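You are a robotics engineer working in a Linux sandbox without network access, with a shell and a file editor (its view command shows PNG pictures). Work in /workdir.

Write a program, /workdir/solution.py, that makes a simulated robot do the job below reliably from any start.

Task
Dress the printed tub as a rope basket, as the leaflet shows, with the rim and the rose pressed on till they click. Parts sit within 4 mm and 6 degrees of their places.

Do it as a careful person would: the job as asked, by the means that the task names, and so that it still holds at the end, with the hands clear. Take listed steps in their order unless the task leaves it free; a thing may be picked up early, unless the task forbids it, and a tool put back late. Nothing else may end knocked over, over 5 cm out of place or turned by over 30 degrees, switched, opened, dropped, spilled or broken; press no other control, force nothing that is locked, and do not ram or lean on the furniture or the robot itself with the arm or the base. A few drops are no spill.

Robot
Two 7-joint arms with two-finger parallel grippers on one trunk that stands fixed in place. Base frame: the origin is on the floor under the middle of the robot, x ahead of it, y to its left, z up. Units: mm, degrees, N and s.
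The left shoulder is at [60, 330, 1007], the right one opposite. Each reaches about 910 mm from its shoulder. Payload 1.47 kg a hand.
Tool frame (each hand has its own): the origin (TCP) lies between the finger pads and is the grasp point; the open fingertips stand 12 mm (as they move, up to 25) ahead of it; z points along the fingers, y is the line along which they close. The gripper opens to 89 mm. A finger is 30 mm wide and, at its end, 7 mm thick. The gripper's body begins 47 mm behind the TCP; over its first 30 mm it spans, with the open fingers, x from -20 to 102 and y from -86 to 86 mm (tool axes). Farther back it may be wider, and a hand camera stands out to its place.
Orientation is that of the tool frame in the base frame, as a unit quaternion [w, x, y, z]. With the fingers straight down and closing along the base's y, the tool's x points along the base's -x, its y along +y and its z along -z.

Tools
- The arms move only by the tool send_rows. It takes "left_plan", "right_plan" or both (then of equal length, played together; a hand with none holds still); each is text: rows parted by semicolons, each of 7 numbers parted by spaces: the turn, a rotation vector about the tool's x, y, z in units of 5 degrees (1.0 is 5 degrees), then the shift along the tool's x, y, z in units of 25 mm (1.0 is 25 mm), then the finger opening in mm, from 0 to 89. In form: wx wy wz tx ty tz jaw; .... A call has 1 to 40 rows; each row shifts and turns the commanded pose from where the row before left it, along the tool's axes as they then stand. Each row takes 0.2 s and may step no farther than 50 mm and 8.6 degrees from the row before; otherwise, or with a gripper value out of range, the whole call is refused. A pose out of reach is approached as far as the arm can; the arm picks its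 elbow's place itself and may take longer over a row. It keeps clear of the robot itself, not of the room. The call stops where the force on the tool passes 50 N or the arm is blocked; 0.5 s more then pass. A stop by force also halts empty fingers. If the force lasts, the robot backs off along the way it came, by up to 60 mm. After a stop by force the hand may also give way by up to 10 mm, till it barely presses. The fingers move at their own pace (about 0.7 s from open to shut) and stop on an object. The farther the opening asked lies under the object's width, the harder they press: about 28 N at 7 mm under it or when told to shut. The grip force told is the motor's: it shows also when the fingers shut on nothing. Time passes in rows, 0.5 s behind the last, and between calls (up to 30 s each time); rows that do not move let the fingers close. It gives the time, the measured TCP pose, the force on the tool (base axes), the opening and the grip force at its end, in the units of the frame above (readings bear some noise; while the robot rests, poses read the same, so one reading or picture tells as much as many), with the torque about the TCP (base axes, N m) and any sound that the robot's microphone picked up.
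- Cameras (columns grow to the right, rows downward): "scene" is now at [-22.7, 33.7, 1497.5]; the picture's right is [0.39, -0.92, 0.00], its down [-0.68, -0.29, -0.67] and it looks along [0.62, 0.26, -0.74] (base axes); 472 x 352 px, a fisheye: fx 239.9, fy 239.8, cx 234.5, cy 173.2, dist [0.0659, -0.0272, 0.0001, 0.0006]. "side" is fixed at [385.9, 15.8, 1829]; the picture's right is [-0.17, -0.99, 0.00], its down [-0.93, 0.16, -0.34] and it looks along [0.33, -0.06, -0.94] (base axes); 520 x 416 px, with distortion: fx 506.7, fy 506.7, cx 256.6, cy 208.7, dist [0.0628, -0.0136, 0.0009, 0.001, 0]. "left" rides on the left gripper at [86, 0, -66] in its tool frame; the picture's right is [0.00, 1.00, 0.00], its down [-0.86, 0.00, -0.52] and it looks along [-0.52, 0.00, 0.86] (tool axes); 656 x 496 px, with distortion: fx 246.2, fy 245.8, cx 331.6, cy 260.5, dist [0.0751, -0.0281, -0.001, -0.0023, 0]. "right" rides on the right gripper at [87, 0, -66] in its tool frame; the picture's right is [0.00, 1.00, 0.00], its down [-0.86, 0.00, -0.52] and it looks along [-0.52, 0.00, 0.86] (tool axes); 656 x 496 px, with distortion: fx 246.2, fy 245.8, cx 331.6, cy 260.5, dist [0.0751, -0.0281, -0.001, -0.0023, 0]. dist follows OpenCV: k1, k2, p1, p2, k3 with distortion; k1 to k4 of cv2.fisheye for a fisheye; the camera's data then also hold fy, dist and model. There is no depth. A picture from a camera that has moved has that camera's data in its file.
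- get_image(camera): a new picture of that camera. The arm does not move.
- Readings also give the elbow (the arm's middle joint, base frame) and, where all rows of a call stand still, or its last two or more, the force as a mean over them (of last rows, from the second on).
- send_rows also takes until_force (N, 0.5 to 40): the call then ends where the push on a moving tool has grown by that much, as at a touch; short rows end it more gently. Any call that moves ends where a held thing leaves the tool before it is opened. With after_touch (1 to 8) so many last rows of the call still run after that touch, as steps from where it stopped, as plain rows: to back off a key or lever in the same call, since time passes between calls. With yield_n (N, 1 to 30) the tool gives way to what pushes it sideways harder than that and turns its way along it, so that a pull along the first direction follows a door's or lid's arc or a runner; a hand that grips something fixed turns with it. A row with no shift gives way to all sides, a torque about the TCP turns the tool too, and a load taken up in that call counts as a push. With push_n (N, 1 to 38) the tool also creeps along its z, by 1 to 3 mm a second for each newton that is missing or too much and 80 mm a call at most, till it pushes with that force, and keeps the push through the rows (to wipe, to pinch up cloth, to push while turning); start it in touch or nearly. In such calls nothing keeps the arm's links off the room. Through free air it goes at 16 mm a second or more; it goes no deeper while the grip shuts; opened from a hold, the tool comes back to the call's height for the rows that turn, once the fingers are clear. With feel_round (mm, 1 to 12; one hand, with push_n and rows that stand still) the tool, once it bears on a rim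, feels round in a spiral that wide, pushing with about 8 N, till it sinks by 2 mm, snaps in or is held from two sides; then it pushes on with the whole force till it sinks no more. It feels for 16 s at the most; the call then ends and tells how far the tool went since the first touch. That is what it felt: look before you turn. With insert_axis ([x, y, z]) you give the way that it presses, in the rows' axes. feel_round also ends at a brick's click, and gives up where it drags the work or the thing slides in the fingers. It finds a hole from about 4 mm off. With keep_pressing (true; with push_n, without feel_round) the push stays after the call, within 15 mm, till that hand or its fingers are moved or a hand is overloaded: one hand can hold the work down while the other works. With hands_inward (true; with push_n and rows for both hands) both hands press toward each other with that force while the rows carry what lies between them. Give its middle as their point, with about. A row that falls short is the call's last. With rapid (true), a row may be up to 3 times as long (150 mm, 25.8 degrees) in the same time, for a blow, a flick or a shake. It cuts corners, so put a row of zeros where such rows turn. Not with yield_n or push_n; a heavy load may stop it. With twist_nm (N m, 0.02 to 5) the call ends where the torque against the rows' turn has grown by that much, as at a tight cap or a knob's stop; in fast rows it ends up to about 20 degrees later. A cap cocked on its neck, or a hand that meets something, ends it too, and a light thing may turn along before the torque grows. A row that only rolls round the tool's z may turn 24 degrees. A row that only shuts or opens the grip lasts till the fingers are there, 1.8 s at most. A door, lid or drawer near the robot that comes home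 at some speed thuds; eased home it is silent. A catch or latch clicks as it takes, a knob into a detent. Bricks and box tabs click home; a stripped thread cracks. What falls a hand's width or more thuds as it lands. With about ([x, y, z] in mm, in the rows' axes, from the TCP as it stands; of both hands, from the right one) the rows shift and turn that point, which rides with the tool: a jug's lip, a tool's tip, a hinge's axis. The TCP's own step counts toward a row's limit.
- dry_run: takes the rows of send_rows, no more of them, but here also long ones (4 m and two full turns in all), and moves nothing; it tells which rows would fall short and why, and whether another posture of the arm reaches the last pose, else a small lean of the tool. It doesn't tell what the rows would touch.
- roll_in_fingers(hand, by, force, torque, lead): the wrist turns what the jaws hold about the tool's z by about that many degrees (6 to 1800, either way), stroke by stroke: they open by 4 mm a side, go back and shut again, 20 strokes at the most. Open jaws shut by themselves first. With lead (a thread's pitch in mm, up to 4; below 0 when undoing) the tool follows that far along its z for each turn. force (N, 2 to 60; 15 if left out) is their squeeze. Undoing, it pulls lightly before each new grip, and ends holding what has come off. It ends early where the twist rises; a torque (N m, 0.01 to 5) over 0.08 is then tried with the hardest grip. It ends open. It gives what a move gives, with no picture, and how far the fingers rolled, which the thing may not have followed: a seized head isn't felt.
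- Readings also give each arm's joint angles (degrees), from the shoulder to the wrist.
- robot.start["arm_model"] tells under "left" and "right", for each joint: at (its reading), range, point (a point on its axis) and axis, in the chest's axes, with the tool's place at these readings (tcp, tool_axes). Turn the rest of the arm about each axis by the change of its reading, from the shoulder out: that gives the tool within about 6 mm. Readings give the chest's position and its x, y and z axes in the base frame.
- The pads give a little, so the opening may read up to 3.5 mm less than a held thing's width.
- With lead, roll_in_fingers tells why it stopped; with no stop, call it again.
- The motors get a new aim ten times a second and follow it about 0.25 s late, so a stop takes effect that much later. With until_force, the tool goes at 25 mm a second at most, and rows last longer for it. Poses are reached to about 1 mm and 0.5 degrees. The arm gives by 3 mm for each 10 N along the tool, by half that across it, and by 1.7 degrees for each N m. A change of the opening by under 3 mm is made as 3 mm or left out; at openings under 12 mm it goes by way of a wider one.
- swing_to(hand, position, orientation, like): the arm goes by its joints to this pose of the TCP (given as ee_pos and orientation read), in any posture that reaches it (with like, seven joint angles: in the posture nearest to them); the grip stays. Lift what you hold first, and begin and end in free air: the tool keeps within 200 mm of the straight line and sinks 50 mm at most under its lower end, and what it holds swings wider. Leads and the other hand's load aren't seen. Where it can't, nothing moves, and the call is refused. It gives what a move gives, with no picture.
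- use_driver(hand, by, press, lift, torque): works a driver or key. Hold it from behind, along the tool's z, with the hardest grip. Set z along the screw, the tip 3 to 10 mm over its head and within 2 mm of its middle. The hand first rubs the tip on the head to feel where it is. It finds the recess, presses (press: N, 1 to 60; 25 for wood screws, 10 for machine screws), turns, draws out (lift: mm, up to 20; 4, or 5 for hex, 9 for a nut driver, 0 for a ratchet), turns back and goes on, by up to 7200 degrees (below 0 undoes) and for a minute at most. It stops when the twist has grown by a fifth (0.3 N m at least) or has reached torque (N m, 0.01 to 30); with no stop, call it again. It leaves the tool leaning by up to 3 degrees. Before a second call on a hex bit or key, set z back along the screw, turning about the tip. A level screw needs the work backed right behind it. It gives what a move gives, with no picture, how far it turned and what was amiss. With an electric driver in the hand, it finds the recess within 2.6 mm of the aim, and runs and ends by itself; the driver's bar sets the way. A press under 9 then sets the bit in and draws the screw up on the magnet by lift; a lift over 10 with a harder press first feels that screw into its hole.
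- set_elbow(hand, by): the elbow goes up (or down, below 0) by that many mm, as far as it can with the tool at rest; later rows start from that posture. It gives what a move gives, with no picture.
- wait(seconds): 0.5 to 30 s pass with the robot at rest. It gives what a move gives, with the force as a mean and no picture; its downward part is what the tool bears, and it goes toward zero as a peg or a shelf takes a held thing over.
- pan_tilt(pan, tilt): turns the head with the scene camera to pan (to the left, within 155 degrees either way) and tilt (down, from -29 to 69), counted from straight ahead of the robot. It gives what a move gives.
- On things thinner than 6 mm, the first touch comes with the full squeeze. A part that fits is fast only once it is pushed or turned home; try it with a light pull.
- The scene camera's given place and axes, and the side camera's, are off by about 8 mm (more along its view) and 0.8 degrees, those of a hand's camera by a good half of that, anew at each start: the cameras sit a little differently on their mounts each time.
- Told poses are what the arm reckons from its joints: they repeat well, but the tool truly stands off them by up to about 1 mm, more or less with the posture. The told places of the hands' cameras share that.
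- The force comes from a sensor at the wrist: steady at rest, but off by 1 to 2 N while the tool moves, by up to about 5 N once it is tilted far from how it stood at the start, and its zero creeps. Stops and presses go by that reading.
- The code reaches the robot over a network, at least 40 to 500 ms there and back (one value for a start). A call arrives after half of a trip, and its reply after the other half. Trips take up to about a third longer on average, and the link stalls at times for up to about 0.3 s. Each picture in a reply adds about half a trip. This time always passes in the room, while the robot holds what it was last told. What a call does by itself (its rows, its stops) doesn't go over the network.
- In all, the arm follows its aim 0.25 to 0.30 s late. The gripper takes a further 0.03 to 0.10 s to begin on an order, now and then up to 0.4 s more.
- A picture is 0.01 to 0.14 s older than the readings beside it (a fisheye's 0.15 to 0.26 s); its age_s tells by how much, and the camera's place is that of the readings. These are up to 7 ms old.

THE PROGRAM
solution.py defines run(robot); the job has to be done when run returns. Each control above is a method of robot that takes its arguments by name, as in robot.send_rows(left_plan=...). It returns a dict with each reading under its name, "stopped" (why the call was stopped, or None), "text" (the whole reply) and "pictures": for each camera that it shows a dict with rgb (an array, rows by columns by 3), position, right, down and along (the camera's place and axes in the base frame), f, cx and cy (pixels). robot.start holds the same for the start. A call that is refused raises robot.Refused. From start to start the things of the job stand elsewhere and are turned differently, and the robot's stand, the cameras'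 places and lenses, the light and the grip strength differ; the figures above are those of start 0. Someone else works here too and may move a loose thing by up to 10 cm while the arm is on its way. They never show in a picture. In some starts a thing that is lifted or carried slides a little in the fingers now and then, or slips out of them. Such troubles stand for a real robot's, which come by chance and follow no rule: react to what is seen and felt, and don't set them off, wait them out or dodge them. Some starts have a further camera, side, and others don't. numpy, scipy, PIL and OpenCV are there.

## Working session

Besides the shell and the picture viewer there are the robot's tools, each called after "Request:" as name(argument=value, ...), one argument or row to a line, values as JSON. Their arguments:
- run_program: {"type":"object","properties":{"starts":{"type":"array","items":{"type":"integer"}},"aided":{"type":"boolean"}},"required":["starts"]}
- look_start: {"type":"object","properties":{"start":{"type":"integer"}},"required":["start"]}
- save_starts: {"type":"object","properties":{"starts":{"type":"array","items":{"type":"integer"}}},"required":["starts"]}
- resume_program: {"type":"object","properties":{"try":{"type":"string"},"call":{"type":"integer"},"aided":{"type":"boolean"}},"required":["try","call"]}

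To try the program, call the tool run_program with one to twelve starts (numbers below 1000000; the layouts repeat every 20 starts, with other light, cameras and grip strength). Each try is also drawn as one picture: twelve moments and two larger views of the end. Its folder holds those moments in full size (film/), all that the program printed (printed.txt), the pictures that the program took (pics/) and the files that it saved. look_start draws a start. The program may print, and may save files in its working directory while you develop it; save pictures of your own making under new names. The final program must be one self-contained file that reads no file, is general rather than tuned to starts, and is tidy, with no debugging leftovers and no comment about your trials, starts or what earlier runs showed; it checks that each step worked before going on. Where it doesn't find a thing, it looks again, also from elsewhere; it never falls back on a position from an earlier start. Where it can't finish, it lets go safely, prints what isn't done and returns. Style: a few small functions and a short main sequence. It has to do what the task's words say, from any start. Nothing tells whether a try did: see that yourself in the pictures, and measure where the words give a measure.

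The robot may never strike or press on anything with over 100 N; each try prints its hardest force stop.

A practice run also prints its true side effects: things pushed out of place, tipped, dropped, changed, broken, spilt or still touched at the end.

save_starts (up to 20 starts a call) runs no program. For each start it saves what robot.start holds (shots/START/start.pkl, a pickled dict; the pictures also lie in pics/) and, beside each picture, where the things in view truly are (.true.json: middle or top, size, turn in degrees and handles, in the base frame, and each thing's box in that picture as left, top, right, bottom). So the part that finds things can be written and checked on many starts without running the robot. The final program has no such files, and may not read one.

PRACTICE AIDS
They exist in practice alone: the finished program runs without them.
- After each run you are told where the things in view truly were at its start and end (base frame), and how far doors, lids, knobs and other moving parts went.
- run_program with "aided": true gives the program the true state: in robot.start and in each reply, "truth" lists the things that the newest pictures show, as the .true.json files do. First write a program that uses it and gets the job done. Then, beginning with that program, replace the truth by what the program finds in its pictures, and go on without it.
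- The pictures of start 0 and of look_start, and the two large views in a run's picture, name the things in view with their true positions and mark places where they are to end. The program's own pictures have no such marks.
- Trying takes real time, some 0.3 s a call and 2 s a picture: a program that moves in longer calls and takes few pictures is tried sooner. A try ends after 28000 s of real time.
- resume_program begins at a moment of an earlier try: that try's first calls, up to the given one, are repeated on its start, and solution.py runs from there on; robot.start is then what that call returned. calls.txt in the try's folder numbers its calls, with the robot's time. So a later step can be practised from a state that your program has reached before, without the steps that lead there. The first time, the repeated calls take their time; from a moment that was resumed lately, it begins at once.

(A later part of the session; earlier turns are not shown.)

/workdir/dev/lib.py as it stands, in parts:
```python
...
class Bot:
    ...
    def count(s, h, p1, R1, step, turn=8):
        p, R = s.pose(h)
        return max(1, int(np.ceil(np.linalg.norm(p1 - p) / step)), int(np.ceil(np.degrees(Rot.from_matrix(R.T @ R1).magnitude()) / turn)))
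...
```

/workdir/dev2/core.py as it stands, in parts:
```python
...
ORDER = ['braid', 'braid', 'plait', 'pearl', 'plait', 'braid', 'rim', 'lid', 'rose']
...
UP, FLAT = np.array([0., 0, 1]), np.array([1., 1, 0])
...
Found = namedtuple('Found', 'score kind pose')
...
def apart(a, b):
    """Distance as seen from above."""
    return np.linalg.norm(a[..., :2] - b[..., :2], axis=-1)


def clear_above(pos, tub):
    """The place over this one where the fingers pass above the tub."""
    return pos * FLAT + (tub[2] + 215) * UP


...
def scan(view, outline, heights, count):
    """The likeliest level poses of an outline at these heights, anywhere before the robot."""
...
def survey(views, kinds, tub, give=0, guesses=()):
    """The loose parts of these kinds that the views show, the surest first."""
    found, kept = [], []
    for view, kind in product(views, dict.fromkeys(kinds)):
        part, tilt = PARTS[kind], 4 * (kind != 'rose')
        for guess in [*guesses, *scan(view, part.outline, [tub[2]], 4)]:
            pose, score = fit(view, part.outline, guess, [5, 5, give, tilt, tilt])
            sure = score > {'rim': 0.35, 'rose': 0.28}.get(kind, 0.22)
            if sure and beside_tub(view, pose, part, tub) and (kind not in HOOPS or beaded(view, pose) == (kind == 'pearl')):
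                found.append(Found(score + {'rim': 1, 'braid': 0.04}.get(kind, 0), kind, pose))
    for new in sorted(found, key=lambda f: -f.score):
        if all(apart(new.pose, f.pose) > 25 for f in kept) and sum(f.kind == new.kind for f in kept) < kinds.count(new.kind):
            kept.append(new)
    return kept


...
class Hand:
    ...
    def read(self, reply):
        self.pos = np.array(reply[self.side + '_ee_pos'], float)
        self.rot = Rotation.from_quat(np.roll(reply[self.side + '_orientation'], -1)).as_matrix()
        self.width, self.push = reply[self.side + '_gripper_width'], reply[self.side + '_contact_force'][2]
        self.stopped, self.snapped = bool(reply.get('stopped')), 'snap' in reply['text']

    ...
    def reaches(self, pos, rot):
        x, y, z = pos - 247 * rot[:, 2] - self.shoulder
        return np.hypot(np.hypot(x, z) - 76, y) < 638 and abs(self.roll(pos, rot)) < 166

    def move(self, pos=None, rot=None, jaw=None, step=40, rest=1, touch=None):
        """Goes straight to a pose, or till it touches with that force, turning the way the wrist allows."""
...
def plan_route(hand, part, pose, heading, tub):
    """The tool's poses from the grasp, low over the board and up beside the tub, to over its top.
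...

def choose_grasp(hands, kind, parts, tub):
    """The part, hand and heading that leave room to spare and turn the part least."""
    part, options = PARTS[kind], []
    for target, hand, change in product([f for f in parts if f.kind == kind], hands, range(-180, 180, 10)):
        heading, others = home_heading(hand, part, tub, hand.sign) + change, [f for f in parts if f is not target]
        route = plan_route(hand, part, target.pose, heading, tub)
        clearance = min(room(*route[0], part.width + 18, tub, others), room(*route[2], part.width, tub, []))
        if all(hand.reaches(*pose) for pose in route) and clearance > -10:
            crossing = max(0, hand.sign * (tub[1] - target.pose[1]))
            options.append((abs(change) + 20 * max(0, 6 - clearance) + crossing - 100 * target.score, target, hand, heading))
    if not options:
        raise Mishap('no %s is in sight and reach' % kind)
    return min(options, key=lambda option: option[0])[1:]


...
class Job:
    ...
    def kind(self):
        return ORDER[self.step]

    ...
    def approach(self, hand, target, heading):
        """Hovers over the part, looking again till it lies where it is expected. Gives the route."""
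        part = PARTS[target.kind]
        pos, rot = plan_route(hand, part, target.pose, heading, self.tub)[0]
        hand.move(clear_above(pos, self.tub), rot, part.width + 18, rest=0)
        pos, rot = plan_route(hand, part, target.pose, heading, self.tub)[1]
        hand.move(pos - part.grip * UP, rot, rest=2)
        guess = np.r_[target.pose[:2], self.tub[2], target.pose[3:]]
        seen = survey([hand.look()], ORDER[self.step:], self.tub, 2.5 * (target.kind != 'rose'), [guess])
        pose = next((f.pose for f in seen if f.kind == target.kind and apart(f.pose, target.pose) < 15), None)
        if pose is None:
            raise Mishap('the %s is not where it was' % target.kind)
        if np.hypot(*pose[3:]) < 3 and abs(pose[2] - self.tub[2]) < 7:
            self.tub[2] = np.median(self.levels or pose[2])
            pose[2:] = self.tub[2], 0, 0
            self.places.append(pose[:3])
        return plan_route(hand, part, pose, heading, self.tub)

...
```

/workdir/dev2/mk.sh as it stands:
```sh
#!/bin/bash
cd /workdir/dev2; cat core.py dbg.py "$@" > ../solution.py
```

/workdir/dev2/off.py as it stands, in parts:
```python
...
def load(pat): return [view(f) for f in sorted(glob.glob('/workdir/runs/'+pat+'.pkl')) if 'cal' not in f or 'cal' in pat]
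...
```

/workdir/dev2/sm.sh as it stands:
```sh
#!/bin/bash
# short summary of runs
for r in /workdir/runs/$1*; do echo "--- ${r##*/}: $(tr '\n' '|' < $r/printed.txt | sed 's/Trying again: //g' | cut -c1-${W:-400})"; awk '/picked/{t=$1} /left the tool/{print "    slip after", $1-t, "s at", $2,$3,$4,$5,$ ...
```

Request:
run_program(
  starts=[63,68,70,71,72,73,74,75,76,77],
  aided=true,
)

```text
start 63: the program ran to its end; ended at 546 s after 254 calls; force stops 0; side effects: none; picture: runs/052_start63/film.png
truly, at the start (base frame, mm): printed tub middle [712.0, 0.0, 816.0], turned -90.0 degrees; braid hoop middle [602.0, 190.0, 761.0], turned -90.0 degrees; braid hoop middle [752.0, -190.0, 761.0], turned -90.0 degrees; plait hoop middle [602.0, 340.0, 755.0], turned -90.0 degrees; pearl hoop middle [752.0, -340.0, 756.0], turned -90.0 degrees; plait hoop middle [602.0, -340.0, 755.0], turned -90.0 degrees; braid hoop middle [752.0, 190.0, 761.0], turned -90.0 degrees; coiled tub lid middle [602.0, -190.0, 765.0], turned -90.0 degrees; satin rim middle [752.0, 340.0, 757.0], turned -90.0 degrees; rose knob middle [587.0, -20.0, 762.0], turned -90.0 degrees
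truly, at the end (base frame, mm): printed tub middle [714.0, -1.0, 816.0], turned -90.0 degrees; braid hoop middle [713.0, 0.0, 857.0], turned -72.0 degrees; braid hoop middle [713.0, 0.0, 769.0], turned -90.0 degrees; plait hoop middle [714.0, -2.0, 839.0], turned -86.0 degrees; pearl hoop middle [713.0, -1.0, 826.0], turned -89.0 degrees; plait hoop middle [714.0, 0.0, 813.0], turned -90.0 degrees; braid hoop middle [713.0, 0.0, 794.0], turned -90.0 degrees; coiled tub lid middle [714.0, -1.0, 896.0], turned -91.0 degrees; satin rim middle [714.0, -1.0, 879.0], turned -90.0 degrees; rose knob middle [714.0, -1.0, 919.0], turned -81.0 degrees; grey work board middle [677.0, 0.0, 744.0], turned -90.0 degrees; leaflet middle [979.0, -238.0, 873.0], turned -89.0 degrees; napkin middle [875.0, 563.0, 758.0], its own corners [[880.0, 676.0, 741.0], [917.0, 584.0, 741.0], [834.0, 469.0, 741.0], [790.0, 622.0, 741.0]], 33% lying open
Trying again: the rose has turned in the fingers
The basket is dressed.

start 68: the program ran to its end; ended at 779 s after 349 calls; force stops 0; side effects: none; picture: runs/052_start68/film.png
truly, at the start (base frame, mm): printed tub middle [712.0, 0.0, 816.0], turned -90.0 degrees; braid hoop middle [602.0, 190.0, 761.0], turned -90.0 degrees; braid hoop middle [752.0, -190.0, 761.0], turned -90.0 degrees; plait hoop middle [602.0, 340.0, 755.0], turned -90.0 degrees; pearl hoop middle [752.0, -340.0, 756.0], turned -90.0 degrees; plait hoop middle [602.0, -340.0, 755.0], turned -90.0 degrees; braid hoop middle [752.0, 190.0, 761.0], turned -90.0 degrees; coiled tub lid middle [602.0, -190.0, 765.0], turned -90.0 degrees; satin rim middle [752.0, 340.0, 757.0], turned -90.0 degrees; rose knob middle [587.0, -20.0, 762.0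], turned -90.0 degrees; grey work board middle [677.0, 0.0, 744.0], turned -90.0 degrees
truly, at the end (base frame, mm): printed tub middle [712.0, -2.0, 816.0], turned -90.0 degrees; braid hoop middle [713.0, -2.0, 794.0], turned -93.0 degrees; braid hoop middle [713.0, -1.0, 769.0], turned -92.0 degrees; plait hoop middle [712.0, -2.0, 813.0], turned -92.0 degrees; pearl hoop middle [713.0, -2.0, 826.0], turned -88.0 degrees; plait hoop middle [710.0, -2.0, 839.0], turned -160.0 degrees; braid hoop middle [712.0, -2.0, 857.0], turned -90.0 degrees; coiled tub lid middle [711.0, -2.0, 896.0], turned -89.0 degrees; satin rim middle [712.0, -2.0, 879.0], turned -93.0 degrees; rose knob middle [711.0, -2.0, 919.0], turned -90.0 degrees; leaflet middle [960.0, -240.0, 873.0], turned -90.0 degrees; grey work board middle [677.0, 0.0, 744.0], turned -90.0 degrees
Trying again: the fingers are empty
Trying again: the fingers are empty
Trying again: a plait hoop was neither loose nor in its place
Trying again: the fingers are empty
Trying again: a plait hoop was neither loose nor in its place
Trying again: the hoop has sagged in the fingers
Trying again: the right hand fell short
Trying again: the right hand fell short
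Trying again: the right hand fell short
Trying again: no plait is in sight and reach
Trying again: the right hand fell short
The basket is dressed.

start 70: the program ran to its end; ended at 660 s after 322 calls; force stops 0; side effects: none; picture: runs/052_start70/film.png
truly, at the start (base frame, mm): printed tub middle [712.0, 0.0, 816.0], turned -90.0 degrees; braid hoop middle [602.0, 190.0, 761.0], turned -90.0 degrees; braid hoop middle [752.0, -190.0, 761.0], turned -90.0 degrees; plait hoop middle [602.0, 340.0, 755.0], turned -90.0 degrees; pearl hoop middle [752.0, -340.0, 756.0], turned -90.0 degrees; plait hoop middle [602.0, -340.0, 755.0], turned -90.0 degrees; braid hoop middle [752.0, 190.0, 761.0], turned -90.0 degrees; coiled tub lid middle [602.0, -190.0, 765.0], turned -90.0 degrees; satin rim middle [752.0, 340.0, 757.0], turned -90.0 degrees; rose knob middle [587.0, -20.0, 762.0], turned -90.0 degrees
truly, at the end (base frame, mm): printed tub middle [713.0, 0.0, 816.0], turned -90.0 degrees; braid hoop middle [712.0, -1.0, 857.0], turned -92.0 degrees; braid hoop middle [712.0, 0.0, 769.0], turned -92.0 degrees; plait hoop middle [713.0, 0.0, 813.0], turned -90.0 degrees; pearl hoop middle [712.0, -1.0, 826.0], turned -88.0 degrees; plait hoop middle [712.0, -1.0, 839.0], turned -90.0 degrees; braid hoop middle [713.0, 0.0, 794.0], turned -93.0 degrees; coiled tub lid middle [712.0, 0.0, 896.0], turned -90.0 degrees; satin rim middle [713.0, 0.0, 879.0], turned -91.0 degrees; rose knob middle [711.0, 0.0, 919.0], turned 178.0 degrees; leaflet middle [960.0, -240.0, 873.0], turned -90.0 degrees; grey work board middle [677.0, 0.0, 744.0], turned -90.0 degrees
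Trying again: the hoop has sagged in the fingers
Trying again: the hoop has sagged in the fingers
Trying again: the fingers are empty
Trying again: the fingers are empty
Trying again: the fingers are empty
The basket is dressed.

start 71: the program ran to its end; ended at 459 s after 226 calls; force stops 0; side effects: none; picture: runs/052_start71/film.png
truly, at the start (base frame, mm): printed tub middle [712.0, 0.0, 816.0], turned -90.0 degrees; braid hoop middle [602.0, 190.0, 761.0], turned -90.0 degrees; braid hoop middle [752.0, -190.0, 761.0], turned -90.0 degrees; plait hoop middle [602.0, 340.0, 755.0], turned -90.0 degrees; pearl hoop middle [752.0, -340.0, 756.0], turned -90.0 degrees; plait hoop middle [602.0, -340.0, 755.0], turned -90.0 degrees; braid hoop middle [752.0, 190.0, 761.0], turned -90.0 degrees; coiled tub lid middle [602.0, -190.0, 765.0], turned -90.0 degrees; satin rim middle [752.0, 340.0, 757.0], turned -90.0 degrees; rose knob middle [587.0, -20.0, 762.0], turned -90.0 degrees
truly, at the end (base frame, mm): printed tub middle [714.0, -1.0, 816.0], turned -90.0 degrees; braid hoop middle [714.0, -1.0, 794.0], turned -88.0 degrees; braid hoop middle [714.0, -1.0, 769.0], turned -88.0 degrees; plait hoop middle [713.0, -1.0, 839.0], turned -89.0 degrees; pearl hoop middle [716.0, -1.0, 826.0], turned -88.0 degrees; plait hoop middle [714.0, -1.0, 813.0], turned -88.0 degrees; braid hoop middle [713.0, -2.0, 857.0], turned -91.0 degrees; coiled tub lid middle [713.0, -1.0, 896.0], turned -89.0 degrees; satin rim middle [714.0, -1.0, 879.0], turned -91.0 degrees; rose knob middle [713.0, -1.0, 919.0], turned -90.0 degrees; leaflet middle [960.0, -240.0, 873.0], turned -90.0 degrees; grey work board middle [677.0, 0.0, 744.0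], turned -90.0 degrees
The basket is dressed.

start 72: the program ran to its end; ended at 633 s after 277 calls; force stops 0; side effects: none; picture: runs/052_start72/film.png
truly, at the start (base frame, mm): printed tub middle [712.0, 0.0, 816.0], turned -90.0 degrees; braid hoop middle [602.0, 190.0, 761.0], turned -90.0 degrees; braid hoop middle [752.0, -190.0, 761.0], turned -90.0 degrees; plait hoop middle [602.0, 340.0, 755.0], turned -90.0 degrees; pearl hoop middle [752.0, -340.0, 756.0], turned -90.0 degrees; plait hoop middle [602.0, -340.0, 755.0], turned -90.0 degrees; braid hoop middle [752.0, 190.0, 761.0], turned -90.0 degrees; coiled tub lid middle [602.0, -190.0, 765.0], turned -90.0 degrees; satin rim middle [752.0, 340.0, 757.0], turned -90.0 degrees; rose knob middle [587.0, -20.0, 762.0], turned -90.0 degrees; grey work board middle [677.0, 0.0, 744.0], turned -90.0 degrees
truly, at the end (base frame, mm): printed tub middle [714.0, 0.0, 816.0], turned -90.0 degrees; braid hoop middle [715.0, -2.0, 794.0], turned -93.0 degrees; braid hoop middle [712.0, 0.0, 769.0], turned -89.0 degrees; plait hoop middle [714.0, 0.0, 813.0], turned -92.0 degrees; pearl hoop middle [713.0, -1.0, 826.0], turned -88.0 degrees; plait hoop middle [713.0, -2.0, 839.0], turned -166.0 degrees; braid hoop middle [714.0, 1.0, 857.0], turned -91.0 degrees; coiled tub lid middle [715.0, -1.0, 896.0], turned -90.0 degrees; satin rim middle [714.0, 0.0, 879.0], turned -89.0 degrees; rose knob middle [715.0, -1.0, 919.0], turned -90.0 degrees; leaflet middle [960.0, -240.0, 873.0], turned -90.0 degrees; grey work board middle [677.0, 0.0, 744.0], turned -90.0 degrees
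Trying again: the fingers are empty
Trying again: the fingers are empty
Trying again: a pearl hoop was neither loose nor in its place
The basket is dressed.

start 73: the program ran to its end; ended at 583 s after 270 calls; force stops 0; side effects: none; picture: runs/052_start73/film.png
truly, at the start (base frame, mm): printed tub middle [712.0, 0.0, 816.0], turned -90.0 degrees; braid hoop middle [602.0, 190.0, 761.0], turned -90.0 degrees; braid hoop middle [752.0, -190.0, 761.0], turned -90.0 degrees; plait hoop middle [602.0, 340.0, 755.0], turned -90.0 degrees; pearl hoop middle [752.0, -340.0, 756.0], turned -90.0 degrees; plait hoop middle [602.0, -340.0, 755.0], turned -90.0 degrees; braid hoop middle [752.0, 190.0, 761.0], turned -90.0 degrees; coiled tub lid middle [602.0, -190.0, 765.0], turned -90.0 degrees; satin rim middle [752.0, 340.0, 757.0], turned -90.0 degrees; rose knob middle [587.0, -20.0, 762.0], turned -90.0 degrees
truly, at the end (base frame, mm): printed tub middle [712.0, -2.0, 816.0], turned -90.0 degrees; braid hoop middle [711.0, -1.0, 857.0], turned -90.0 degrees; braid hoop middle [713.0, -1.0, 769.0], turned -90.0 degrees; plait hoop middle [713.0, -2.0, 813.0], turned -98.0 degrees; pearl hoop middle [712.0, -1.0, 826.0], turned -89.0 degrees; plait hoop middle [710.0, -2.0, 839.0], turned -88.0 degrees; braid hoop middle [713.0, -1.0, 794.0], turned -90.0 degrees; coiled tub lid middle [712.0, -2.0, 896.0], turned -90.0 degrees; satin rim middle [712.0, -2.0, 879.0], turned -93.0 degrees; rose knob middle [712.0, -2.0, 919.0], turned -78.0 degrees; grey work board middle [677.0, 0.0, 744.0], turned -90.0 degrees; leaflet middle [960.0, -240.0, 873.0], turned -90.0 degrees; napkin middle [876.0, 562.0, 758.0], its own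 corners [[880.0, 675.0, 741.0], [917.0, 583.0, 741.0], [835.0, 468.0, 741.0], [790.0, 622.0, 741.0]], 33% lying open
Trying again: the pearl is not where it was
Trying again: the fingers are empty
Trying again: the fingers are empty
The basket is dressed.

start 74: the program ran to its end; ended at 527 s after 251 calls; force stops 0; side effects: none; picture: runs/052_start74/film.png
truly, at the start (base frame, mm): printed tub middle [712.0, 0.0, 816.0], turned -90.0 degrees; braid hoop middle [602.0, 190.0, 761.0], turned -90.0 degrees; braid hoop middle [752.0, -190.0, 761.0], turned -90.0 degrees; plait hoop middle [602.0, 340.0, 755.0], turned -90.0 degrees; pearl hoop middle [752.0, -340.0, 756.0], turned -90.0 degrees; plait hoop middle [602.0, -340.0, 755.0], turned -90.0 degrees; braid hoop middle [752.0, 190.0, 761.0], turned -90.0 degrees; coiled tub lid middle [602.0, -190.0, 765.0], turned -90.0 degrees; satin rim middle [752.0, 340.0, 757.0], turned -90.0 degrees; rose knob middle [587.0, -20.0, 762.0], turned -90.0 degrees; grey work board middle [677.0, 0.0, 744.0], turned -90.0 degrees
truly, at the end (base frame, mm): printed tub middle [715.0, 1.0, 816.0], turned -90.0 degrees; braid hoop middle [717.0, 1.0, 794.0], turned -89.0 degrees; braid hoop middle [715.0, 3.0, 769.0], turned -85.0 degrees; plait hoop middle [714.0, 2.0, 839.0], turned -89.0 degrees; pearl hoop middle [715.0, 1.0, 826.0], turned -90.0 degrees; plait hoop middle [716.0, 1.0, 813.0], turned -90.0 degrees; braid hoop middle [714.0, 2.0, 857.0], turned -90.0 degrees; coiled tub lid middle [715.0, 1.0, 896.0], turned -90.0 degrees; satin rim middle [715.0, 1.0, 879.0], turned -88.0 degrees; rose knob middle [715.0, 1.0, 919.0], turned -90.0 degrees; leaflet middle [960.0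, -240.0, 873.0], turned -90.0 degrees; grey work board middle [677.0, 0.0, 744.0], turned -90.0 degrees
Trying again: a pearl hoop was neither loose nor in its place
Trying again: the rim is not where it was
The basket is dressed.

start 75: the program ran to its end; ended at 657 s after 313 calls; force stops 0; side effects: none; picture: runs/052_start75/film.png
truly, at the start (base frame, mm): printed tub middle [712.0, 0.0, 816.0], turned -90.0 degrees; braid hoop middle [602.0, 190.0, 761.0], turned -90.0 degrees; braid hoop middle [752.0, -190.0, 761.0], turned -90.0 degrees; plait hoop middle [602.0, 340.0, 755.0], turned -90.0 degrees; pearl hoop middle [752.0, -340.0, 756.0], turned -90.0 degrees; plait hoop middle [602.0, -340.0, 755.0], turned -90.0 degrees; braid hoop middle [752.0, 190.0, 761.0], turned -90.0 degrees; coiled tub lid middle [602.0, -190.0, 765.0], turned -90.0 degrees; satin rim middle [752.0, 340.0, 757.0], turned -90.0 degrees; rose knob middle [587.0, -20.0, 762.0], turned -90.0 degrees
truly, at the end (base frame, mm): printed tub middle [711.0, -1.0, 816.0], turned -90.0 degrees; braid hoop middle [712.0, -2.0, 794.0], turned -91.0 degrees; braid hoop middle [712.0, 1.0, 769.0], turned -90.0 degrees; plait hoop middle [710.0, -1.0, 813.0], turned -93.0 degrees; pearl hoop middle [711.0, -2.0, 826.0], turned -90.0 degrees; plait hoop middle [711.0, -2.0, 839.0], turned -88.0 degrees; braid hoop middle [711.0, -1.0, 857.0], turned -85.0 degrees; coiled tub lid middle [710.0, -2.0, 896.0], turned -90.0 degrees; satin rim middle [711.0, -1.0, 879.0], turned -92.0 degrees; rose knob middle [710.0, -2.0, 919.0], turned -90.0 degrees; leaflet middle [960.0, -240.0, 873.0], turned -90.0 degrees; grey work board middle [677.0, 0.0, 744.0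], turned -90.0 degrees
Trying again: the braid is not where it was
Trying again: a pearl hoop was neither loose nor in its place
Trying again: the fingers are empty
Trying again: a plait hoop was neither loose nor in its place
Trying again: the fingers are empty
Trying again: the fingers are empty
The basket is dressed.

start 76: the program ran to its end; ended at 591 s after 291 calls; force stops 0; side effects: none; picture: runs/052_start76/film.png
truly, at the start (base frame, mm): printed tub middle [712.0, 0.0, 816.0], turned -90.0 degrees; braid hoop middle [602.0, 190.0, 761.0], turned -90.0 degrees; braid hoop middle [752.0, -190.0, 761.0], turned -90.0 degrees; plait hoop middle [602.0, 340.0, 755.0], turned -90.0 degrees; pearl hoop middle [752.0, -340.0, 756.0], turned -90.0 degrees; plait hoop middle [602.0, -340.0, 755.0], turned -90.0 degrees; braid hoop middle [752.0, 190.0, 761.0], turned -90.0 degrees; coiled tub lid middle [602.0, -190.0, 765.0], turned -90.0 degrees; satin rim middle [752.0, 340.0, 757.0], turned -90.0 degrees; rose knob middle [587.0, -20.0, 762.0], turned -90.0 degrees
truly, at the end (base frame, mm): printed tub middle [716.0, 1.0, 816.0], turned -90.0 degrees; braid hoop middle [715.0, 1.0, 794.0], turned -89.0 degrees; braid hoop middle [717.0, 1.0, 769.0], turned -91.0 degrees; plait hoop middle [715.0, 1.0, 839.0], turned -90.0 degrees; pearl hoop middle [716.0, 1.0, 826.0], turned -90.0 degrees; plait hoop middle [715.0, 0.0, 813.0], turned -88.0 degrees; braid hoop middle [715.0, 1.0, 857.0], turned -90.0 degrees; coiled tub lid middle [716.0, 1.0, 896.0], turned -92.0 degrees; satin rim middle [716.0, 1.0, 879.0], turned -90.0 degrees; rose knob middle [716.0, 1.0, 919.0], turned -90.0 degrees; grey work board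 middle [677.0, 0.0, 744.0], turned -90.0 degrees; leaflet middle [960.0, -240.0, 873.0], turned -90.0 degrees; napkin middle [876.0, 562.0, 758.0], its own corners [[880.0, 675.0, 741.0], [917.0, 583.0, 741.0], [835.0, 468.0, 741.0], [790.0, 622.0, 741.0]], 33% lying open
Trying again: the hoop has sagged in the fingers
Trying again: the lid does not go on
The basket is dressed.

start 77: the program ran to its end; ended at 453 s after 226 calls; force stops 0; side effects: none; picture: runs/052_start77/film.png
truly, at the start (base frame, mm): printed tub middle [712.0, 0.0, 816.0], turned -90.0 degrees; braid hoop middle [602.0, 190.0, 761.0], turned -90.0 degrees; braid hoop middle [752.0, -190.0, 761.0], turned -90.0 degrees; plait hoop middle [602.0, 340.0, 755.0], turned -90.0 degrees; pearl hoop middle [752.0, -340.0, 756.0], turned -90.0 degrees; plait hoop middle [602.0, -340.0, 755.0], turned -90.0 degrees; braid hoop middle [752.0, 190.0, 761.0], turned -90.0 degrees; coiled tub lid middle [602.0, -190.0, 765.0], turned -90.0 degrees; satin rim middle [752.0, 340.0, 757.0], turned -90.0 degrees; rose knob middle [587.0, -20.0, 762.0], turned -90.0 degrees; grey work board middle [677.0, 0.0, 744.0], turned -90.0 degrees
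truly, at the end (base frame, mm): printed tub middle [713.0, 0.0, 816.0], turned -90.0 degrees; braid hoop middle [715.0, 0.0, 794.0], turned -90.0 degrees; braid hoop middle [715.0, 0.0, 769.0], turned -90.0 degrees; plait hoop middle [713.0, 1.0, 813.0], turned -93.0 degrees; pearl hoop middle [715.0, 0.0, 826.0], turned -91.0 degrees; plait hoop middle [712.0, 0.0, 839.0], turned -89.0 degrees; braid hoop middle [712.0, 0.0, 857.0], turned -92.0 degrees; coiled tub lid middle [713.0, 0.0, 896.0], turned -90.0 degrees; satin rim middle [713.0, 0.0, 879.0], turned -95.0 degrees; rose knob middle [713.0, 0.0, 919.0], turned -90.0 degrees; leaflet middle [960.0, -240.0, 873.0], turned -90.0 degrees; grey work board middle [677.0, 0.0, 744.0], turned -90.0 degrees
The basket is dressed.
```

```bash
cd /workdir/dev2; W=10 ./sm.sh 052; echo; W=10 ./sm.sh 050; W=10 ./sm.sh 049; grep -h widths ../runs/052*/log.txt | grep -v '^[0-9]* *widths\( -\?0.0\)*$' | cut -c1-100 | head -40
```

```text
--- 052_start63: the rose h
--- 052_start68: the finger
    slip after 4 s at right [ 614. -173.5 824. plait
--- 052_start70: the hoop h
    slip after 1 s at left [553.5 363.7 824. ] plait
    slip after 1 s at left [554.5 212.9 834.8] F braid
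    slip after 4 s at right [575. -21. 977.6] F rose
--- 052_start71: The basket
--- 052_start72: the finger
    slip after 6 s at right [ 610.5 -180.4 940.5] plait
--- 052_start73: the pearl 
    slip after 5 s at left [682.7 179.7 909.2] F rim
    slip after 5 s at right [574.5 -20.8 977.6] F rose
--- 052_start74: a pearl ho
--- 052_start75: the braid 
    slip after 2 s at right [ 559. -347.7 824.1] plait
    slip after 3 s at left [671.7 157.1 923. ] braid
    slip after 4 s at left [688.7 208.6 824.9] F rim
--- 052_start76: the hoop h
--- 052_start77: The basket

--- 050_start60: the plait 
--- 050_start61: The basket
--- 050_start62: the plait 
--- 050_start63: the tub is
--- 050_start64: The basket
--- 050_start65: the finger
--- 050_start66: The basket
--- 050_start67: a plait ho
--- 050_start68: The basket
--- 050_start69: a braid ho
--- 049_start50: a pearl ho
--- 049_start51: the pearl 
--- 049_start52: The basket
--- 049_start53: the braid 
--- 049_start54: The basket
--- 049_start55: the finger
    slip after 6 s at left [682.3 175. 937.5] F rim
    slip after 12 s at right [578.3 -21.1 887.8] F rose
--- 049_start56: The basket
--- 049_start57: the left h
--- 049_start58: the braid 
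    slip after 1 s at left [703.1 212.5 832.6] F braid
    slip after 2 s at left [705.8 361.1 824. ] rim
--- 049_start59: a plait ho
303    widths 0.0 0.0 0.0 0.0 -0.4 -0.4 -0.4 -0.4 -0.4
471    widths -0.9 -0.9 -0.9 -0.9 -0.9 -0.9 -0.9 -0.9 -0.9 -0.9 -0.9
109    widths 0.0 0.0 0.0 0.0 0.0 0.0 -0.7 -0.7
340    widths 0.3 0.0
609    widths 0.0 0.0 0.0 -0.7 -0.7 -0.7 -0.7 -0.7 -0.7
140    widths 0.0 0.4 0.4 0.4 0.0
266    widths 0.0 0.0 0.0 -0.3 -0.3 -0.3 -0.3 -0.3 -0.3
110    widths 0.0 0.0 0.0 -0.5 -0.5 0.0 0.0 0.0
243    widths 0.0 -0.3 -0.3 -0.3 -0.3 -0.3 -0.3 -0.3 -0.3
361    widths 0.5 0.0
226    widths 0.0 -0.5 -0.5 -0.5 -0.5 -0.5 -0.5 -0.5 -0.5
149    widths 0.0 0.4 0.4 0.0
```

```bash
cd /workdir; sed -n '/step 2 plait/,/step 5/p' runs/052_start68/log.txt | grep -v "tub #" | cut -c1-230 | head -90
```

```text
114 == step 2 plait in place False ([62, 58], 70)
114    survey #14 rim [747. 340.] 1.66 | plait [ 604.4 -339.1  750.8    1.6    0.8] 0.65 | rose [591. -19.] 0.63 | plait [599.3 339.5 751.1   0.3   2.1] 0.60 | pearl [ 754. -340.] 0.57 | lid [ 605. -190.] 0.52 | braid [747. 191.] 
114    grasp [ 604.4 -339.1] right 27
128    survey #15 plait [ 602.3 -340.7  749.2    0.4   -0.6] 0.56 err [ 0.3 -0.7  0.2] tilt 0 | lid [ 602. -193.] 0.46 | rose [686. -63.] 0.30
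138    picked 8.2 [ 0.5 -0.6 -0.8]
142      right [ 614.  -173.5  824. ] F -0.1 w 0.0 ['stopped in row 9 (right hand): the held thing left the tool; the commanded '] 
144    widths 0.0
149    put_on MISHAP the fingers are empty
152 == step 2 plait in place False ([62, 58], 70)
152    survey #17 rim [749. 339.] 1.66 | pearl [ 754. -339.] 0.62 | rose [591. -19.] 0.61 | braid [749. 189.] 0.56 | plait [606.8 340.9 750.8   1.9  -0.3] 0.45 | lid [ 606. -189.] 0.39
171    poke left [710.   20.5 914.6] (89, array([ 0. , 20. , 24.4]), 175, 141)
184 == step 2 plait in place False ([64, 60], 70)
184    survey #20 rim [746. 334.] 1.56 | rose [591. -19.] 0.67 | plait [599.7 336.9 750.7  -1.5   1. ] 0.63 | braid [746. 188.] 0.55 | lid [ 604. -189.] 0.51 | pearl [ 755. -340.] 0.46
206    poke left [729.   29.4 851.6] (40, array([-15. ,  33.5,  24.4]), 150, 75)
223    poke right [730.9 -30.7 852. ] (40, array([-15. , -33.5,  24.4]), 150, 75)
231 == step 2 plait in place False ([61, 58], 70)
231    survey #24 rim [748. 341.] 1.63 | rose [591. -19.] 0.59 | pearl [ 754. -339.] 0.56 | plait [599.3 340.2 751.4  -1.2   2.1] 0.55 | braid [748. 190.] 0.47 | lid [ 605. -190.] 0.46
249    poke left [710.3  20.1 913.9] (89, array([ 0. , 20. , 24.4]), 175, 141)
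261 == step 2 plait in place False ([62, 58], 70)
261    survey #27 rim [748. 339.] 1.66 | rose [591. -19.] 0.63 | plait [600.1 339.2 751.1   0.1   2.1] 0.60 | pearl [ 755. -339.] 0.57 | braid [748. 189.] 0.52 | lid [ 605. -190.] 0.47
284    poke left [729.2  29.3 852.1] (40, array([-15. ,  33.5,  24.4]), 150, 75)
302    poke right [731.2 -31.  852.6] (40, array([-15. , -33.5,  24.4]), 150, 75)
310 == step 2 plait in place False ([61, 58], 70)
310    survey #31 rim [749. 339.] 1.66 | pearl [ 754. -339.] 0.61 | rose [592. -19.] 0.61 | braid [749. 190.] 0.56 | plait [608.9 340.3 750.8   1.8  -0.4] 0.45 | lid [ 606. -189.] 0.37
310    grasp [608.9 340.3] left -27
323    survey #32 plait [601.3 339.3 749.1  -0.9   0.3] 0.57 err [-0.7 -0.7  0.1] tilt 0 | plait [755.4 338.9 751.4   1.6   1.1] 0.22 err [153.4  -1.1   2.4] tilt 0
333    picked 8.9 [ 0.  -0.  -0.3]
339      left [553.6 363.9 779.7] F 0.3 w 8.9 ['stopped in row 17 (left hand): the force on the tool changed by as much as '] 
340    widths 0.3 0.0
346    put_on MISHAP the hoop has sagged in the fingers
350 == step 2 plait in place False ([64, 61], 70)
350    survey #34 rim [746. 335.] 1.54 | rose [591. -19.] 0.68 | plait [599.1 336.5 750.7  -1.2   1.3] 0.63 | braid [747. 189.] 0.54 | lid [ 604. -189.] 0.52 | pearl [ 753. -341.] 0.46
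350    grasp [599.1 336.5] left -27
364    survey #35 plait [600.5 337.6 749.2  -0.9   0.8] 0.56 err [-1.5 -1.4  0.2] tilt 0
375    picked 8.9 [ 0.5  0.2 -0. ]
389      left [663.1  23.8 908.9] F 0.6 w 8.9 ['stopped in row 12 (left hand): the force on the tool changed by as much as '] 
392    widths 0.0 0.0 0.0 0.0 0.0 0.0 0.0 0.0 0.0
396 == step 2 plait in place True ([74, 72], 70)
396 == step 3 pearl in place False ([74, 72], 84)
396    survey #38 rim [747. 339.] 1.66 | rose [591. -20.] 0.68 | lid [ 603. -189.] 0.52 | braid [747. 190.] 0.51 | pearl [ 753.1 -340.4  750.3    1.1   -0.5] 0.46 | plait [ 656. -165.] 0.42
396    grasp [ 753.1 -340.4] right 27
412    survey #39 pearl [ 752.5 -339.7  748.2    0.3   -0.2] 0.51 err [ 0.5  0.3 -0.8] tilt 0 | lid [ 606. -198.] 0.39
422    picked 8.9 [-0.3 -0.3 -0.6]
436      right [665.1 -26.8 909.3] F 0.3 w 8.9 ['stopped in row 12 (right hand): the force on the tool changed by as much as'] 
439    widths 0.0 0.0 0.0 0.0 0.0 0.0 0.0 0.0 0.0
444 == step 3 pearl in place True ([87, 84], 84)
444 == step 4 plait in place False ([87, 84], 96)
444    survey #42 rim [747. 340.] 1.66 | rose [591. -19.] 0.63 | braid [747. 190.] 0.51 | lid [ 605. -190.] 0.46 | plait [ 656.8 -164.8  765.7   -7.    14.9] 0.40
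444    grasp [ 656.8 -164.8] right 117
454      right [ 678.3 -217.7  967.5] F -0.1 w 27.1 ['right hand out of reach, approached as far as the arm can: row 9 (row 9: the arm is stretched; short by 14.0 mm and 5.0 degrees)'] [9.9, 62.8, 5.4, 18.1, -5.8, 112.3, -13.3]
454    approach MISHAP the right hand fell short
455      right [ 676.7 -218.6  974.1] F -0.1 w 27.1 ['right hand out of reach, approached as far as the arm can: row 1 (row 1: the arm is stretched; short by 8.0 mm and 0.0 degrees)'] [9.7, 60.4, 5.4, 21.5, -5.6, 111.3, -13.2]
459    put_on MISHAP the right hand fell short
462 == step 4 plait in place False ([87, 84], 96)
462    survey #44 rim [750. 338.] 1.66 | rose [592. -19.] 0.61 | braid [749. 189.] 0.56 | plait [ 657.4 -164.7  766.2   -7.7   15.1] 0.39 | lid [ 606. -189.] 0.38
462    grasp [ 657.4 -164.7] right 107
472      right [ 681.1 -218.9  969.3] F -0.3 w 26.7 ['right hand out of reach, approached as far as the arm can: row 8 (row 8: the arm is stretched; short by 8.0 mm and 5.0 degrees)'] [13.0, 62.9, -12.0, 18.0, 8.2, 111.8, -6.4]
472    approach MISHAP the right hand fell short
473      right [ 679.3 -219.   976.1] F 0.0 w 26.7 ['right hand out of reach, approached as far as the arm can: row 1 (row 1: the arm is stretched; short by 8.0 mm and 0.0 degrees)'] [13.5, 59.3, -11.2, 23.5, 7.1, 110.0, -6.5]
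477    put_on MISHAP the right hand fell short
481 == step 4 plait in place False ([89, 86], 96)
481    survey #46 rim [745. 334.] 1.56 | rose [590. -20.] 0.68 | braid [746. 188.] 0.57 | lid [ 604. -189.] 0.52 | plait [ 655.9 -164.4  766.2   -8.6   14.6] 0.42
481    grasp [ 655.9 -164.4] right 117
492      right [ 675.9 -205.3  968.9] F -0.3 w 26.4 ['right hand out of reach, approached as far as the arm can: row 9 (row 9: the arm is stretched; short by 14.0 mm and 4.0 degrees)'] [14.4, 60.2, -8.7, 22.9, 4.4, 110.2, -14.3]
492    approach MISHAP the right hand fell short
493      right [ 674.5 -205.4  971.5] F 0.2 w 26.4 ['right hand out of reach, approached as far as the arm can: row 1 (row 1: the arm is stretched; short by 13.0 mm and 0.0 degrees)'] [14.1, 61.6, -8.6, 19.8, 4.5, 112.0, -14.2]
497    put_on MISHAP the right hand fell short
501 == step 4 plait in place False ([86, 84], 96)
501    survey #48 rim [748. 341.] 1.63 | rose [591. -19.] 0.58 | braid [748. 190.] 0.47 | lid [ 605. -190.] 0.46
501    choose_grasp MISHAP no plait is in sight and reach
501    put_on MISHAP no plait is in sight and reach
511 == step 4 plait in place False ([87, 84], 96)
511    survey #50 rim [747. 339.] 1.66 | rose [591. -19.] 0.63 | braid [747. 190.] 0.52 | lid [ 605. -190.] 0.47 | plait [ 656.6 -164.8  765.5   -7.4   14.5] 0.40
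511    grasp [ 656.6 -164.8] right 117
522      right [ 679.8 -217.1  967.6] F -0.2 w 26.7 ['right hand out of reach, approached as far as the arm can: row 9 (row 9: the arm is stretched; short by 13.0 mm and 5.0 degrees)'] [13.3, 61.1, -11.7, 21.6, 8.1, 110.5, -16.3]
522    approach MISHAP the right hand fell short
522      right [ 677.2 -217.8  975.7] F 0.7 w 26.7 ['right hand out of reach, approached as far as the arm can: row 1 (row 1: the arm is stretched; short by 9.0 mm and 0.0 degrees)'] [13.5, 58.5, -10.8, 25.1, 6.9, 109.6, -16.3]
525    put_on MISHAP the right hand fell short
529 == step 4 plait in place False ([86, 84], 96)
529    survey #52 rim [750. 339.] 1.66 | rose [592. -20.] 0.59 | braid [749. 190.] 0.56 | plait [ 657.3 -165.   765.8   -7.2   14.9] 0.39 | lid [ 607. -190.] 0.39
529    grasp [ 657.3 -165. ] right 107
539      right [ 680.6 -218.5  969.2] F -0.2 w 27.1 ['right hand out of reach, approached as far as the arm can: row 8 (row 8: the arm is stretched; short by 7.0 mm and 5.0 degrees)'] [12.1, 60.3, -6.0, 22.5, 3.3, 109.9, -6.0]
541    survey #53 plait [ 653.2 -165.9  764.    -5.9   15. ] 0.47 err [-1.8 -0.9 -1. ] tilt 16 | lid [ 603. -191.] 0.45
551    picked 8.2 [-0.5 -0.6 -0.8]
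565      right [670.6 -34.3 909.2] F 0.3 w 8.2 ['stopped in row 13 (right hand): the force on the tool changed by as much as'] 
567    widths 0.0 0.0 0.0 0.0 0.0 0.0 0.0 0.0 0.0
572 == step 4 plait in place True ([98, 95], 96)
572 == step 5 braid in place False ([98, 95], 121)
```

```bash
cd /workdir; sed -n '/step 7 lid/,/step 8/p' runs/052_start76/log.txt | cut -c1-170 | head -40; cd dev2; cat > t38.py <<'E'
from off import *
import core
vs=load('052_start68/0[1-5]?_*')
vs=[v for v in vs if v.p[2]>1000 and int(v.name.split('/')[1][:3])>=16]
_scan=core.scan
for n in (4,6,8):
    core.scan=lambda v,o,h,c:_scan(v,o,h,n)
    t=time.time(); s=''
    for a,b in zip(vs[::2],vs[1::2]):
        f=[f for f in survey([a,b],ORDER[a.d['step']:],a.d['tub']) if apart(f.pose,np.array([656,-165]))<20]
        s+=' %s'%(f[0].kind[:2]+'%.2f'%f[0].score if f else '-')
    print(n,s,'%.1f s'%((time.time()-t)/len(vs)*2))
E
python3 t38.py
```

```text
399 == step 7 lid in place False [0. 0. 0.] 0.57
399    tub #40 [714.1   1.5 748.7] 0.57 err [ 0.1  1.5 -0.3] tilt 0
399    survey #40 rose [588. -20.] 0.63 | lid [ 602.3 -190.3  750.4    1.2    1.2] 0.52
399    grasp [ 602.3 -190.3] right 0
410    survey #41 lid [ 602.1 -190.3  748.7    0.6   -0.3] 0.60 err [ 0.1 -0.3 -0.3] tilt 0 | rose [593. -13.] 0.32
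417    picked 17.6 [-0.5 -0.3  0.4]
426    tub #42 [713.9  -0.2 748.7] 0.64 err [-0.1 -0.2 -0.3] tilt 0
430      right [707.1   0.3 925.5] F 0.3 w 17.6 ['stopped in row 11 (right hand): the force on the tool changed by as much as'] 
433    tub #43 [713.9  -0.5 748.7] 0.65 err [-0.1  0.5 -0.3] tilt 0
437      right [707.4  -0.6 925.4] F 0.6 w 17.6 ['stopped in row 12 (right hand): the force on the tool changed by as much as'] 
439    tub #44 [713.9  -0.3 748.7] 0.65 err [-0.1  0.7 -0.3] tilt 0
443      right [708.7  -0.9 925.3] F 0.4 w 17.6 ['stopped in row 9 (right hand): the force on the tool changed by as much as '] 
445    tub #45 [714.7  -0.1 748.7] 0.65 err [-0.3 -0.1 -0.3] tilt 0
450      right [706.6   0.3 924.9] F 0.3 w 17.6 ['stopped in row 12 (right hand): the force on the tool changed by as much as'] 
452    tub #46 [715.   -0.5 748.7] 0.57 err [ 0.  -0.5 -0.3] tilt 0
456      right [708.7   1.  925.3] F 0.1 w 17.6 ['stopped in row 10 (right hand): the force on the tool changed by as much as'] 
458    tub #47 [715.7   0.9 748.7] 0.61 err [-0.3  0.9 -0.3] tilt 0
463      right [708.8  -0.5 925.1] F 0.2 w 17.6 ['stopped in row 12 (right hand): the force on the tool changed by as much as'] 
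465    seat MISHAP the lid does not go on
476      right [ 595.2 -190.4  794.5] F 0.0 w 17.6 ['stopped in row 16 (right hand): the force on the tool changed by as much as'] 
477    widths 0.0 0.0 0.0 0.0 0.0 0.0 0.0 0.0 0.0 0.0 0.0 0.0 0.0 0.0 0.0 0.0 0.0 0.0 0.0 0.0 0.0 0.0 0.0 0.0 0.0 0.0 0.0 0.0 0.0
486    put_on MISHAP the lid does not go on
490 == step 7 lid in place False [0. 0. 0.] 0.61
490    survey #49 lid [ 603.5 -189.8  750.6    1.4    1.4] 0.53
490    tub #49 [715.    2.9 748.7] 0.58 err [-1.   2.9 -0.3] tilt 0
490    survey #49 rose [587. -19.] 0.59 | lid [ 603.5 -189.8  750.6    1.4    1.3] 0.53
490    grasp [ 603.5 -189.8] right 0
502    survey #50 lid [ 602.9 -190.5  748.4   -0.2   -0.3] 0.61 err [-0.1 -0.5 -0.6] tilt 0 | rose [646. -39.] 0.30
509    picked 17.6 [ 0.5 -0.3  0.4]
518    tub #51 [715.3   1.6 748.7] 0.57 err [-0.7  1.6 -0.3] tilt 0
523      right [708.7   1.2 921.6] F 0.7 w 17.6 ['stopped in row 14 (right hand): the force on the tool changed by as much as'] 
526    widths 0.0 0.0 0.0 0.0 0.0 0.0 0.0 0.0 0.0
534 == step 7 lid in place True [0. 0. 0.] 0.57
534 == step 8 rose in place False [ -3.4 -31.2   0. ] 0.13
4  - - - - - - pl0.42 pl0.40 pl0.39 pl0.42 - pl0.40 pl0.39 - 7.1 s
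6  pl0.39 pl0.41 - pl0.40 pl0.39 pl0.42 pl0.42 pl0.40 pl0.39 pl0.42 pl0.37 pl0.40 pl0.39 - 9.6 s
8  pl0.39 pl0.41 pl0.37 pl0.40 pl0.39 pl0.42 pl0.42 pl0.40 pl0.39 pl0.42 pl0.37 pl0.40 pl0.39 - 12.6 s
```

```bash
cd /workdir/dev2; python3 - <<'E'
s=open('core.py').read()
def rep(a,b):
    global s
    assert s.count(a)==1,a
    s=s.replace(a,b)
rep("*scan(view, part.outline, [tub[2]], 4)]","*scan(view, part.outline, [tub[2]], 7)]")
rep('''        pos, rot = plan_route(hand, part, target.pose, heading, self.tub)[0]
        hand.move(clear_above(pos, self.tub), rot, part.width + 18, rest=0)
        pos, rot = plan_route(hand, part, target.pose, heading, self.tub)[1]
        hand.move(pos - part.grip * UP, rot, rest=2)
''','''        _, (pos, rot), (_, level), *_ = plan_route(hand, part, target.pose, heading, self.tub)
        hand.move(clear_above(pos, self.tub), level, part.width + 18, rest=0)
        hand.move(pos - part.grip * UP, rot, rest=2)
''')
rep('''        if all(hand.reaches(*pose) for pose in route) and clearance > -10:
''','''        entry = clear_above(route[0][0], tub), route[2][1]
        if all(hand.reaches(*pose) for pose in [entry, *route]) and clearance > -10:
''')
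open('core.py','w').write(s)
E
cat > t39.py <<'E'
from core import *
import pickle
class R: start=pickle.load(open('/workdir/shots/0/start.pkl','rb'))
hands=[Hand(R,'left'),Hand(R,'right')]
tub=np.array([712.,0,749])
for kind in ('plait','rim','lid'):
    print(kind)
    for x in range(500,861,40):
        s=''
        for y in range(-460,461,20):
            p=np.array([x,y,749,0,0.])
            if apart(p,tub)<115: s+=' '; continue
            try: t,h,hd=choose_grasp(hands,kind,[Found(1,kind,p)],tub); s+=h.side[0]
            except Mishap: s+='.'
        print('  ',x,s)
P=[Found(.4,'plait',np.array([656.8,-164.8,765.7,-7,14.9])),Found(.4,'lid',np.array([605,-190,749,0,0.]))]
t,h,hd=choose_grasp(hands,'plait',P,tub); print(h.side,hd)
E
python3 t39.py
```

```text
plait
   500 rrrrrrrrrrrrrrrrrrrrrrrllllllllllllllllllllllll
   540 rrrrrrrrrrrrrrrrrrrrrrrllllllllllllllllllllllll
   580 rrrrrrrrrrrrrrrrrrrrrrrllllllllllllllllllllllll
   620 rrrrrrrrrrrrrrrrrrrr       llllllllllllllllllll
   660 rrrrrrrrrrrrrrrrrr           llllllllllllllllll
   700 rrrrrrrrrrrrrrrrrr           llllllllllllllllll
   740 rrrrrrrrrrrrrrrrrr           llllllllllllllllll
   780 rrrrrrrrrrrrrrr....         ....lllllllllllllll
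   820 ......................   ......................
   860 ...............................................
rim
   500 rrrrrrrrrrrrrrrrrrrrrrrllllllllllllllllllllllll
   540 rrrrrrrrrrrrrrrrrrrrrrrllllllllllllllllllllllll
   580 rrrrrrrrrrrrrrrrrrrrrrrllllllllllllllllllllllll
   620 rrrrrrrrrrrrrrrrrrrr       llllllllllllllllllll
   660 rrrrrrrrrrrrrrrrrr           llllllllllllllllll
   700 rrrrrrrrrrrrrrrrrr           llllllllllllllllll
   740 rrrrrrrrrrrrrrrrrr           llllllllllllllllll
   780 rrrrrrrrrrrrrr.....         .....llllllllllllll
   820 ......................   ......................
   860 ...............................................
lid
   500 rrrrrrrrrrrrrrrrrrrrrrrllllllllllllllllllllllll
   540 rrrrrrrrrrrrrrrrrrrrrrrllllllllllllllllllllllll
   580 rrrrrrrrrrrrrrrrrrrrrrrllllllllllllllllllllllll
   620 rrrrrrrrrrrrrrrrrrrr       llllllllllllllllllll
   660 rrrrrrrrrrrrrrrrrr           llllllllllllllllll
   700 rrrrrrrrrrrrrrrrrr           llllllllllllllllll
   740 rrrrrrrrrrrrrrrrrr           llllllllllllllllll
   780 rrrrrrrrrrrrrrrrrr.         .llllllllllllllllll
   820 ......................   ......................
   860 ...............................................
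right 116.84556682808474
```

```bash
cd /workdir/runs; for r in 02[3-9]* 03[123]* 049* 05[012]*; do awk -v r=${r#*_start} '/ grasp \[/{g=$0; sub(/.*grasp /,"",g); sub(/\].*/,"]",g); gsub(/ +/," ",g); if(f){printf "%s %s %s -> %s\n", r,k,p,g; f=0}} /== step/{k0=$5} /put_on MISHAP the (braid|plait|pearl|rim|lid|rose) is not where|put_on MISHAP the fingers met/{f=1;p=g;k=k0}' $r/log.txt 2>/dev/null; done | awk '{printf "%s | ", $0; if (NR%2==0) print ""}'; cd ../dev2; cat > t40.py <<'E'
from core import *
import pickle
class R: start=pickle.load(open('/workdir/shots/0/start.pkl','rb'))
hands=[Hand(R,'left'),Hand(R,'right')]
tub=np.array([712.,0,749])
for kind in ('braid','pearl','rim'):
    o=[]
    for y in (130,190,260,340,420):
        for x in range(750,861,3):
            try: choose_grasp(hands,kind,[Found(1,kind,np.array([x,y,749,0,0.]))],tub)
            except Mishap: break
        o.append((y,x-3))
    print(kind,o)
E
python3 t40.py
```

```text
4 braid [752.8 188.6] -> [747.4 137.6] | 5 rose [582.3 -9.8] -> [583.5 -8.3] | 
5 rose [583.5 -8.3] -> [584.4 -9.3] | 5 rose [584.4 -9.3] -> [582.3 -9.7] | 
5 rose [582.3 -9.7] -> [583.3 -8.1] | 9 plait [603.1 338.7] -> [612.3 251.3] | 
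9 plait [729. 125.7] -> [728.6 125.4] | 9 plait [728.6 125.4] -> [ 754.6 -344.8] | 
11 braid [ 754.7 -189.2] -> [753.1 191.7] | 13 plait [ 604.9 -339.3] -> [602.1 339.3] | 
17 braid [752.9 189.5] -> [604.4 189.6] | 24 braid [603.5 187.7] -> [610.5 118.7] | 
33 braid [599.8 199.2] -> [749.4 198. ] | 39 braid [602.6 191.1] -> [610. 122.9] | 
46 plait [604.3 339.8] -> [609.6 368.9] | 48 braid [751.9 189.4] -> [668.8 156.2] | 
51 pearl [ 751.6 -340.7] -> [ 686.6 -312.8] | 53 braid [754.3 190.1] -> [ 751.3 -189.8] | 
57 braid [602.9 190.9] -> [578. 261.1] | 58 braid [ 752.8 -189.2] -> [752.7 189.9] | 
60 plait [603. 337.] -> [602.7 366.2] | 62 plait [602.6 339.4] -> [619.9 274. ] | 
65 plait [ 603.1 -341.3] -> [ 621.4 -318.7] | 63 plait [603.5 336.9] -> [637.6 295.1] | 
73 pearl [ 752.6 -337.5] -> [ 763.9 -242.2] | 74 rim [754.7 340.1] -> [666.7 335.8] | 
75 braid [750.1 191.3] -> [602.2 192. ] | braid [(130, 765), (190, 783), (260, 792), (340, 798), (420, 789)]
pearl [(130, 765), (190, 783), (260, 792), (340, 798), (420, 789)]
rim [(130, 762), (190, 780), (260, 789), (340, 795), (420, 786)]
```

```bash
cd /workdir/dev2; python3 - <<'E'
s=open('core.py').read()
def rep(a,b):
    global s
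    assert s.count(a)==1,a
    s=s.replace(a,b)
rep('''        _, (pos, rot), (_, level), *_ = plan_route(hand, part, target.pose, heading, self.tub)
        hand.move(clear_above(pos, self.tub), level, part.width + 18, rest=0)
        hand.move(pos - part.grip * UP, rot, rest=2)
''','''        route = plan_route(hand, part, target.pose, heading, self.tub)
        hand.move(*way_in(route, self.tub), part.width + 18, rest=0)
        hand.move(route[1][0] - part.grip * UP, route[1][1], rest=2)
''')
rep('''        entry = clear_above(route[0][0], tub), route[2][1]
        if all(hand.reaches(*pose) for pose in [entry, *route]) and clearance > -10:
''','''        if all(hand.reaches(*pose) for pose in [way_in(route, tub), *route]) and clearance > -10:
''')
rep('''def choose_grasp(hands''','''def way_in(route, tub):
    """The pose high over the start of a route, tipped as for the crossing, which spares reach."""
    return clear_above(route[0][0], tub), route[3][1]


def choose_grasp(hands''')
open('core.py','w').write(s)
E
python3 t40.py; python3 t39.py | sed -n '9,11p;$p'
```

```text
braid [(130, 792), (190, 807), (260, 819), (340, 822), (420, 816)]
pearl [(130, 795), (190, 810), (260, 819), (340, 822), (420, 819)]
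rim [(130, 792), (190, 807), (260, 816), (340, 819), (420, 816)]
   780 rrrrrrrrrrrrrrrrrrr         lllllllllllllllllll
   820 ...rrrrrrrr...........   ...........llllllll...
   860 ...............................................
right 116.84556682808474
```

```bash
cd /workdir/dev2; cp core.py core_v7.py; ./mk.sh
```

```text
(no output)
```

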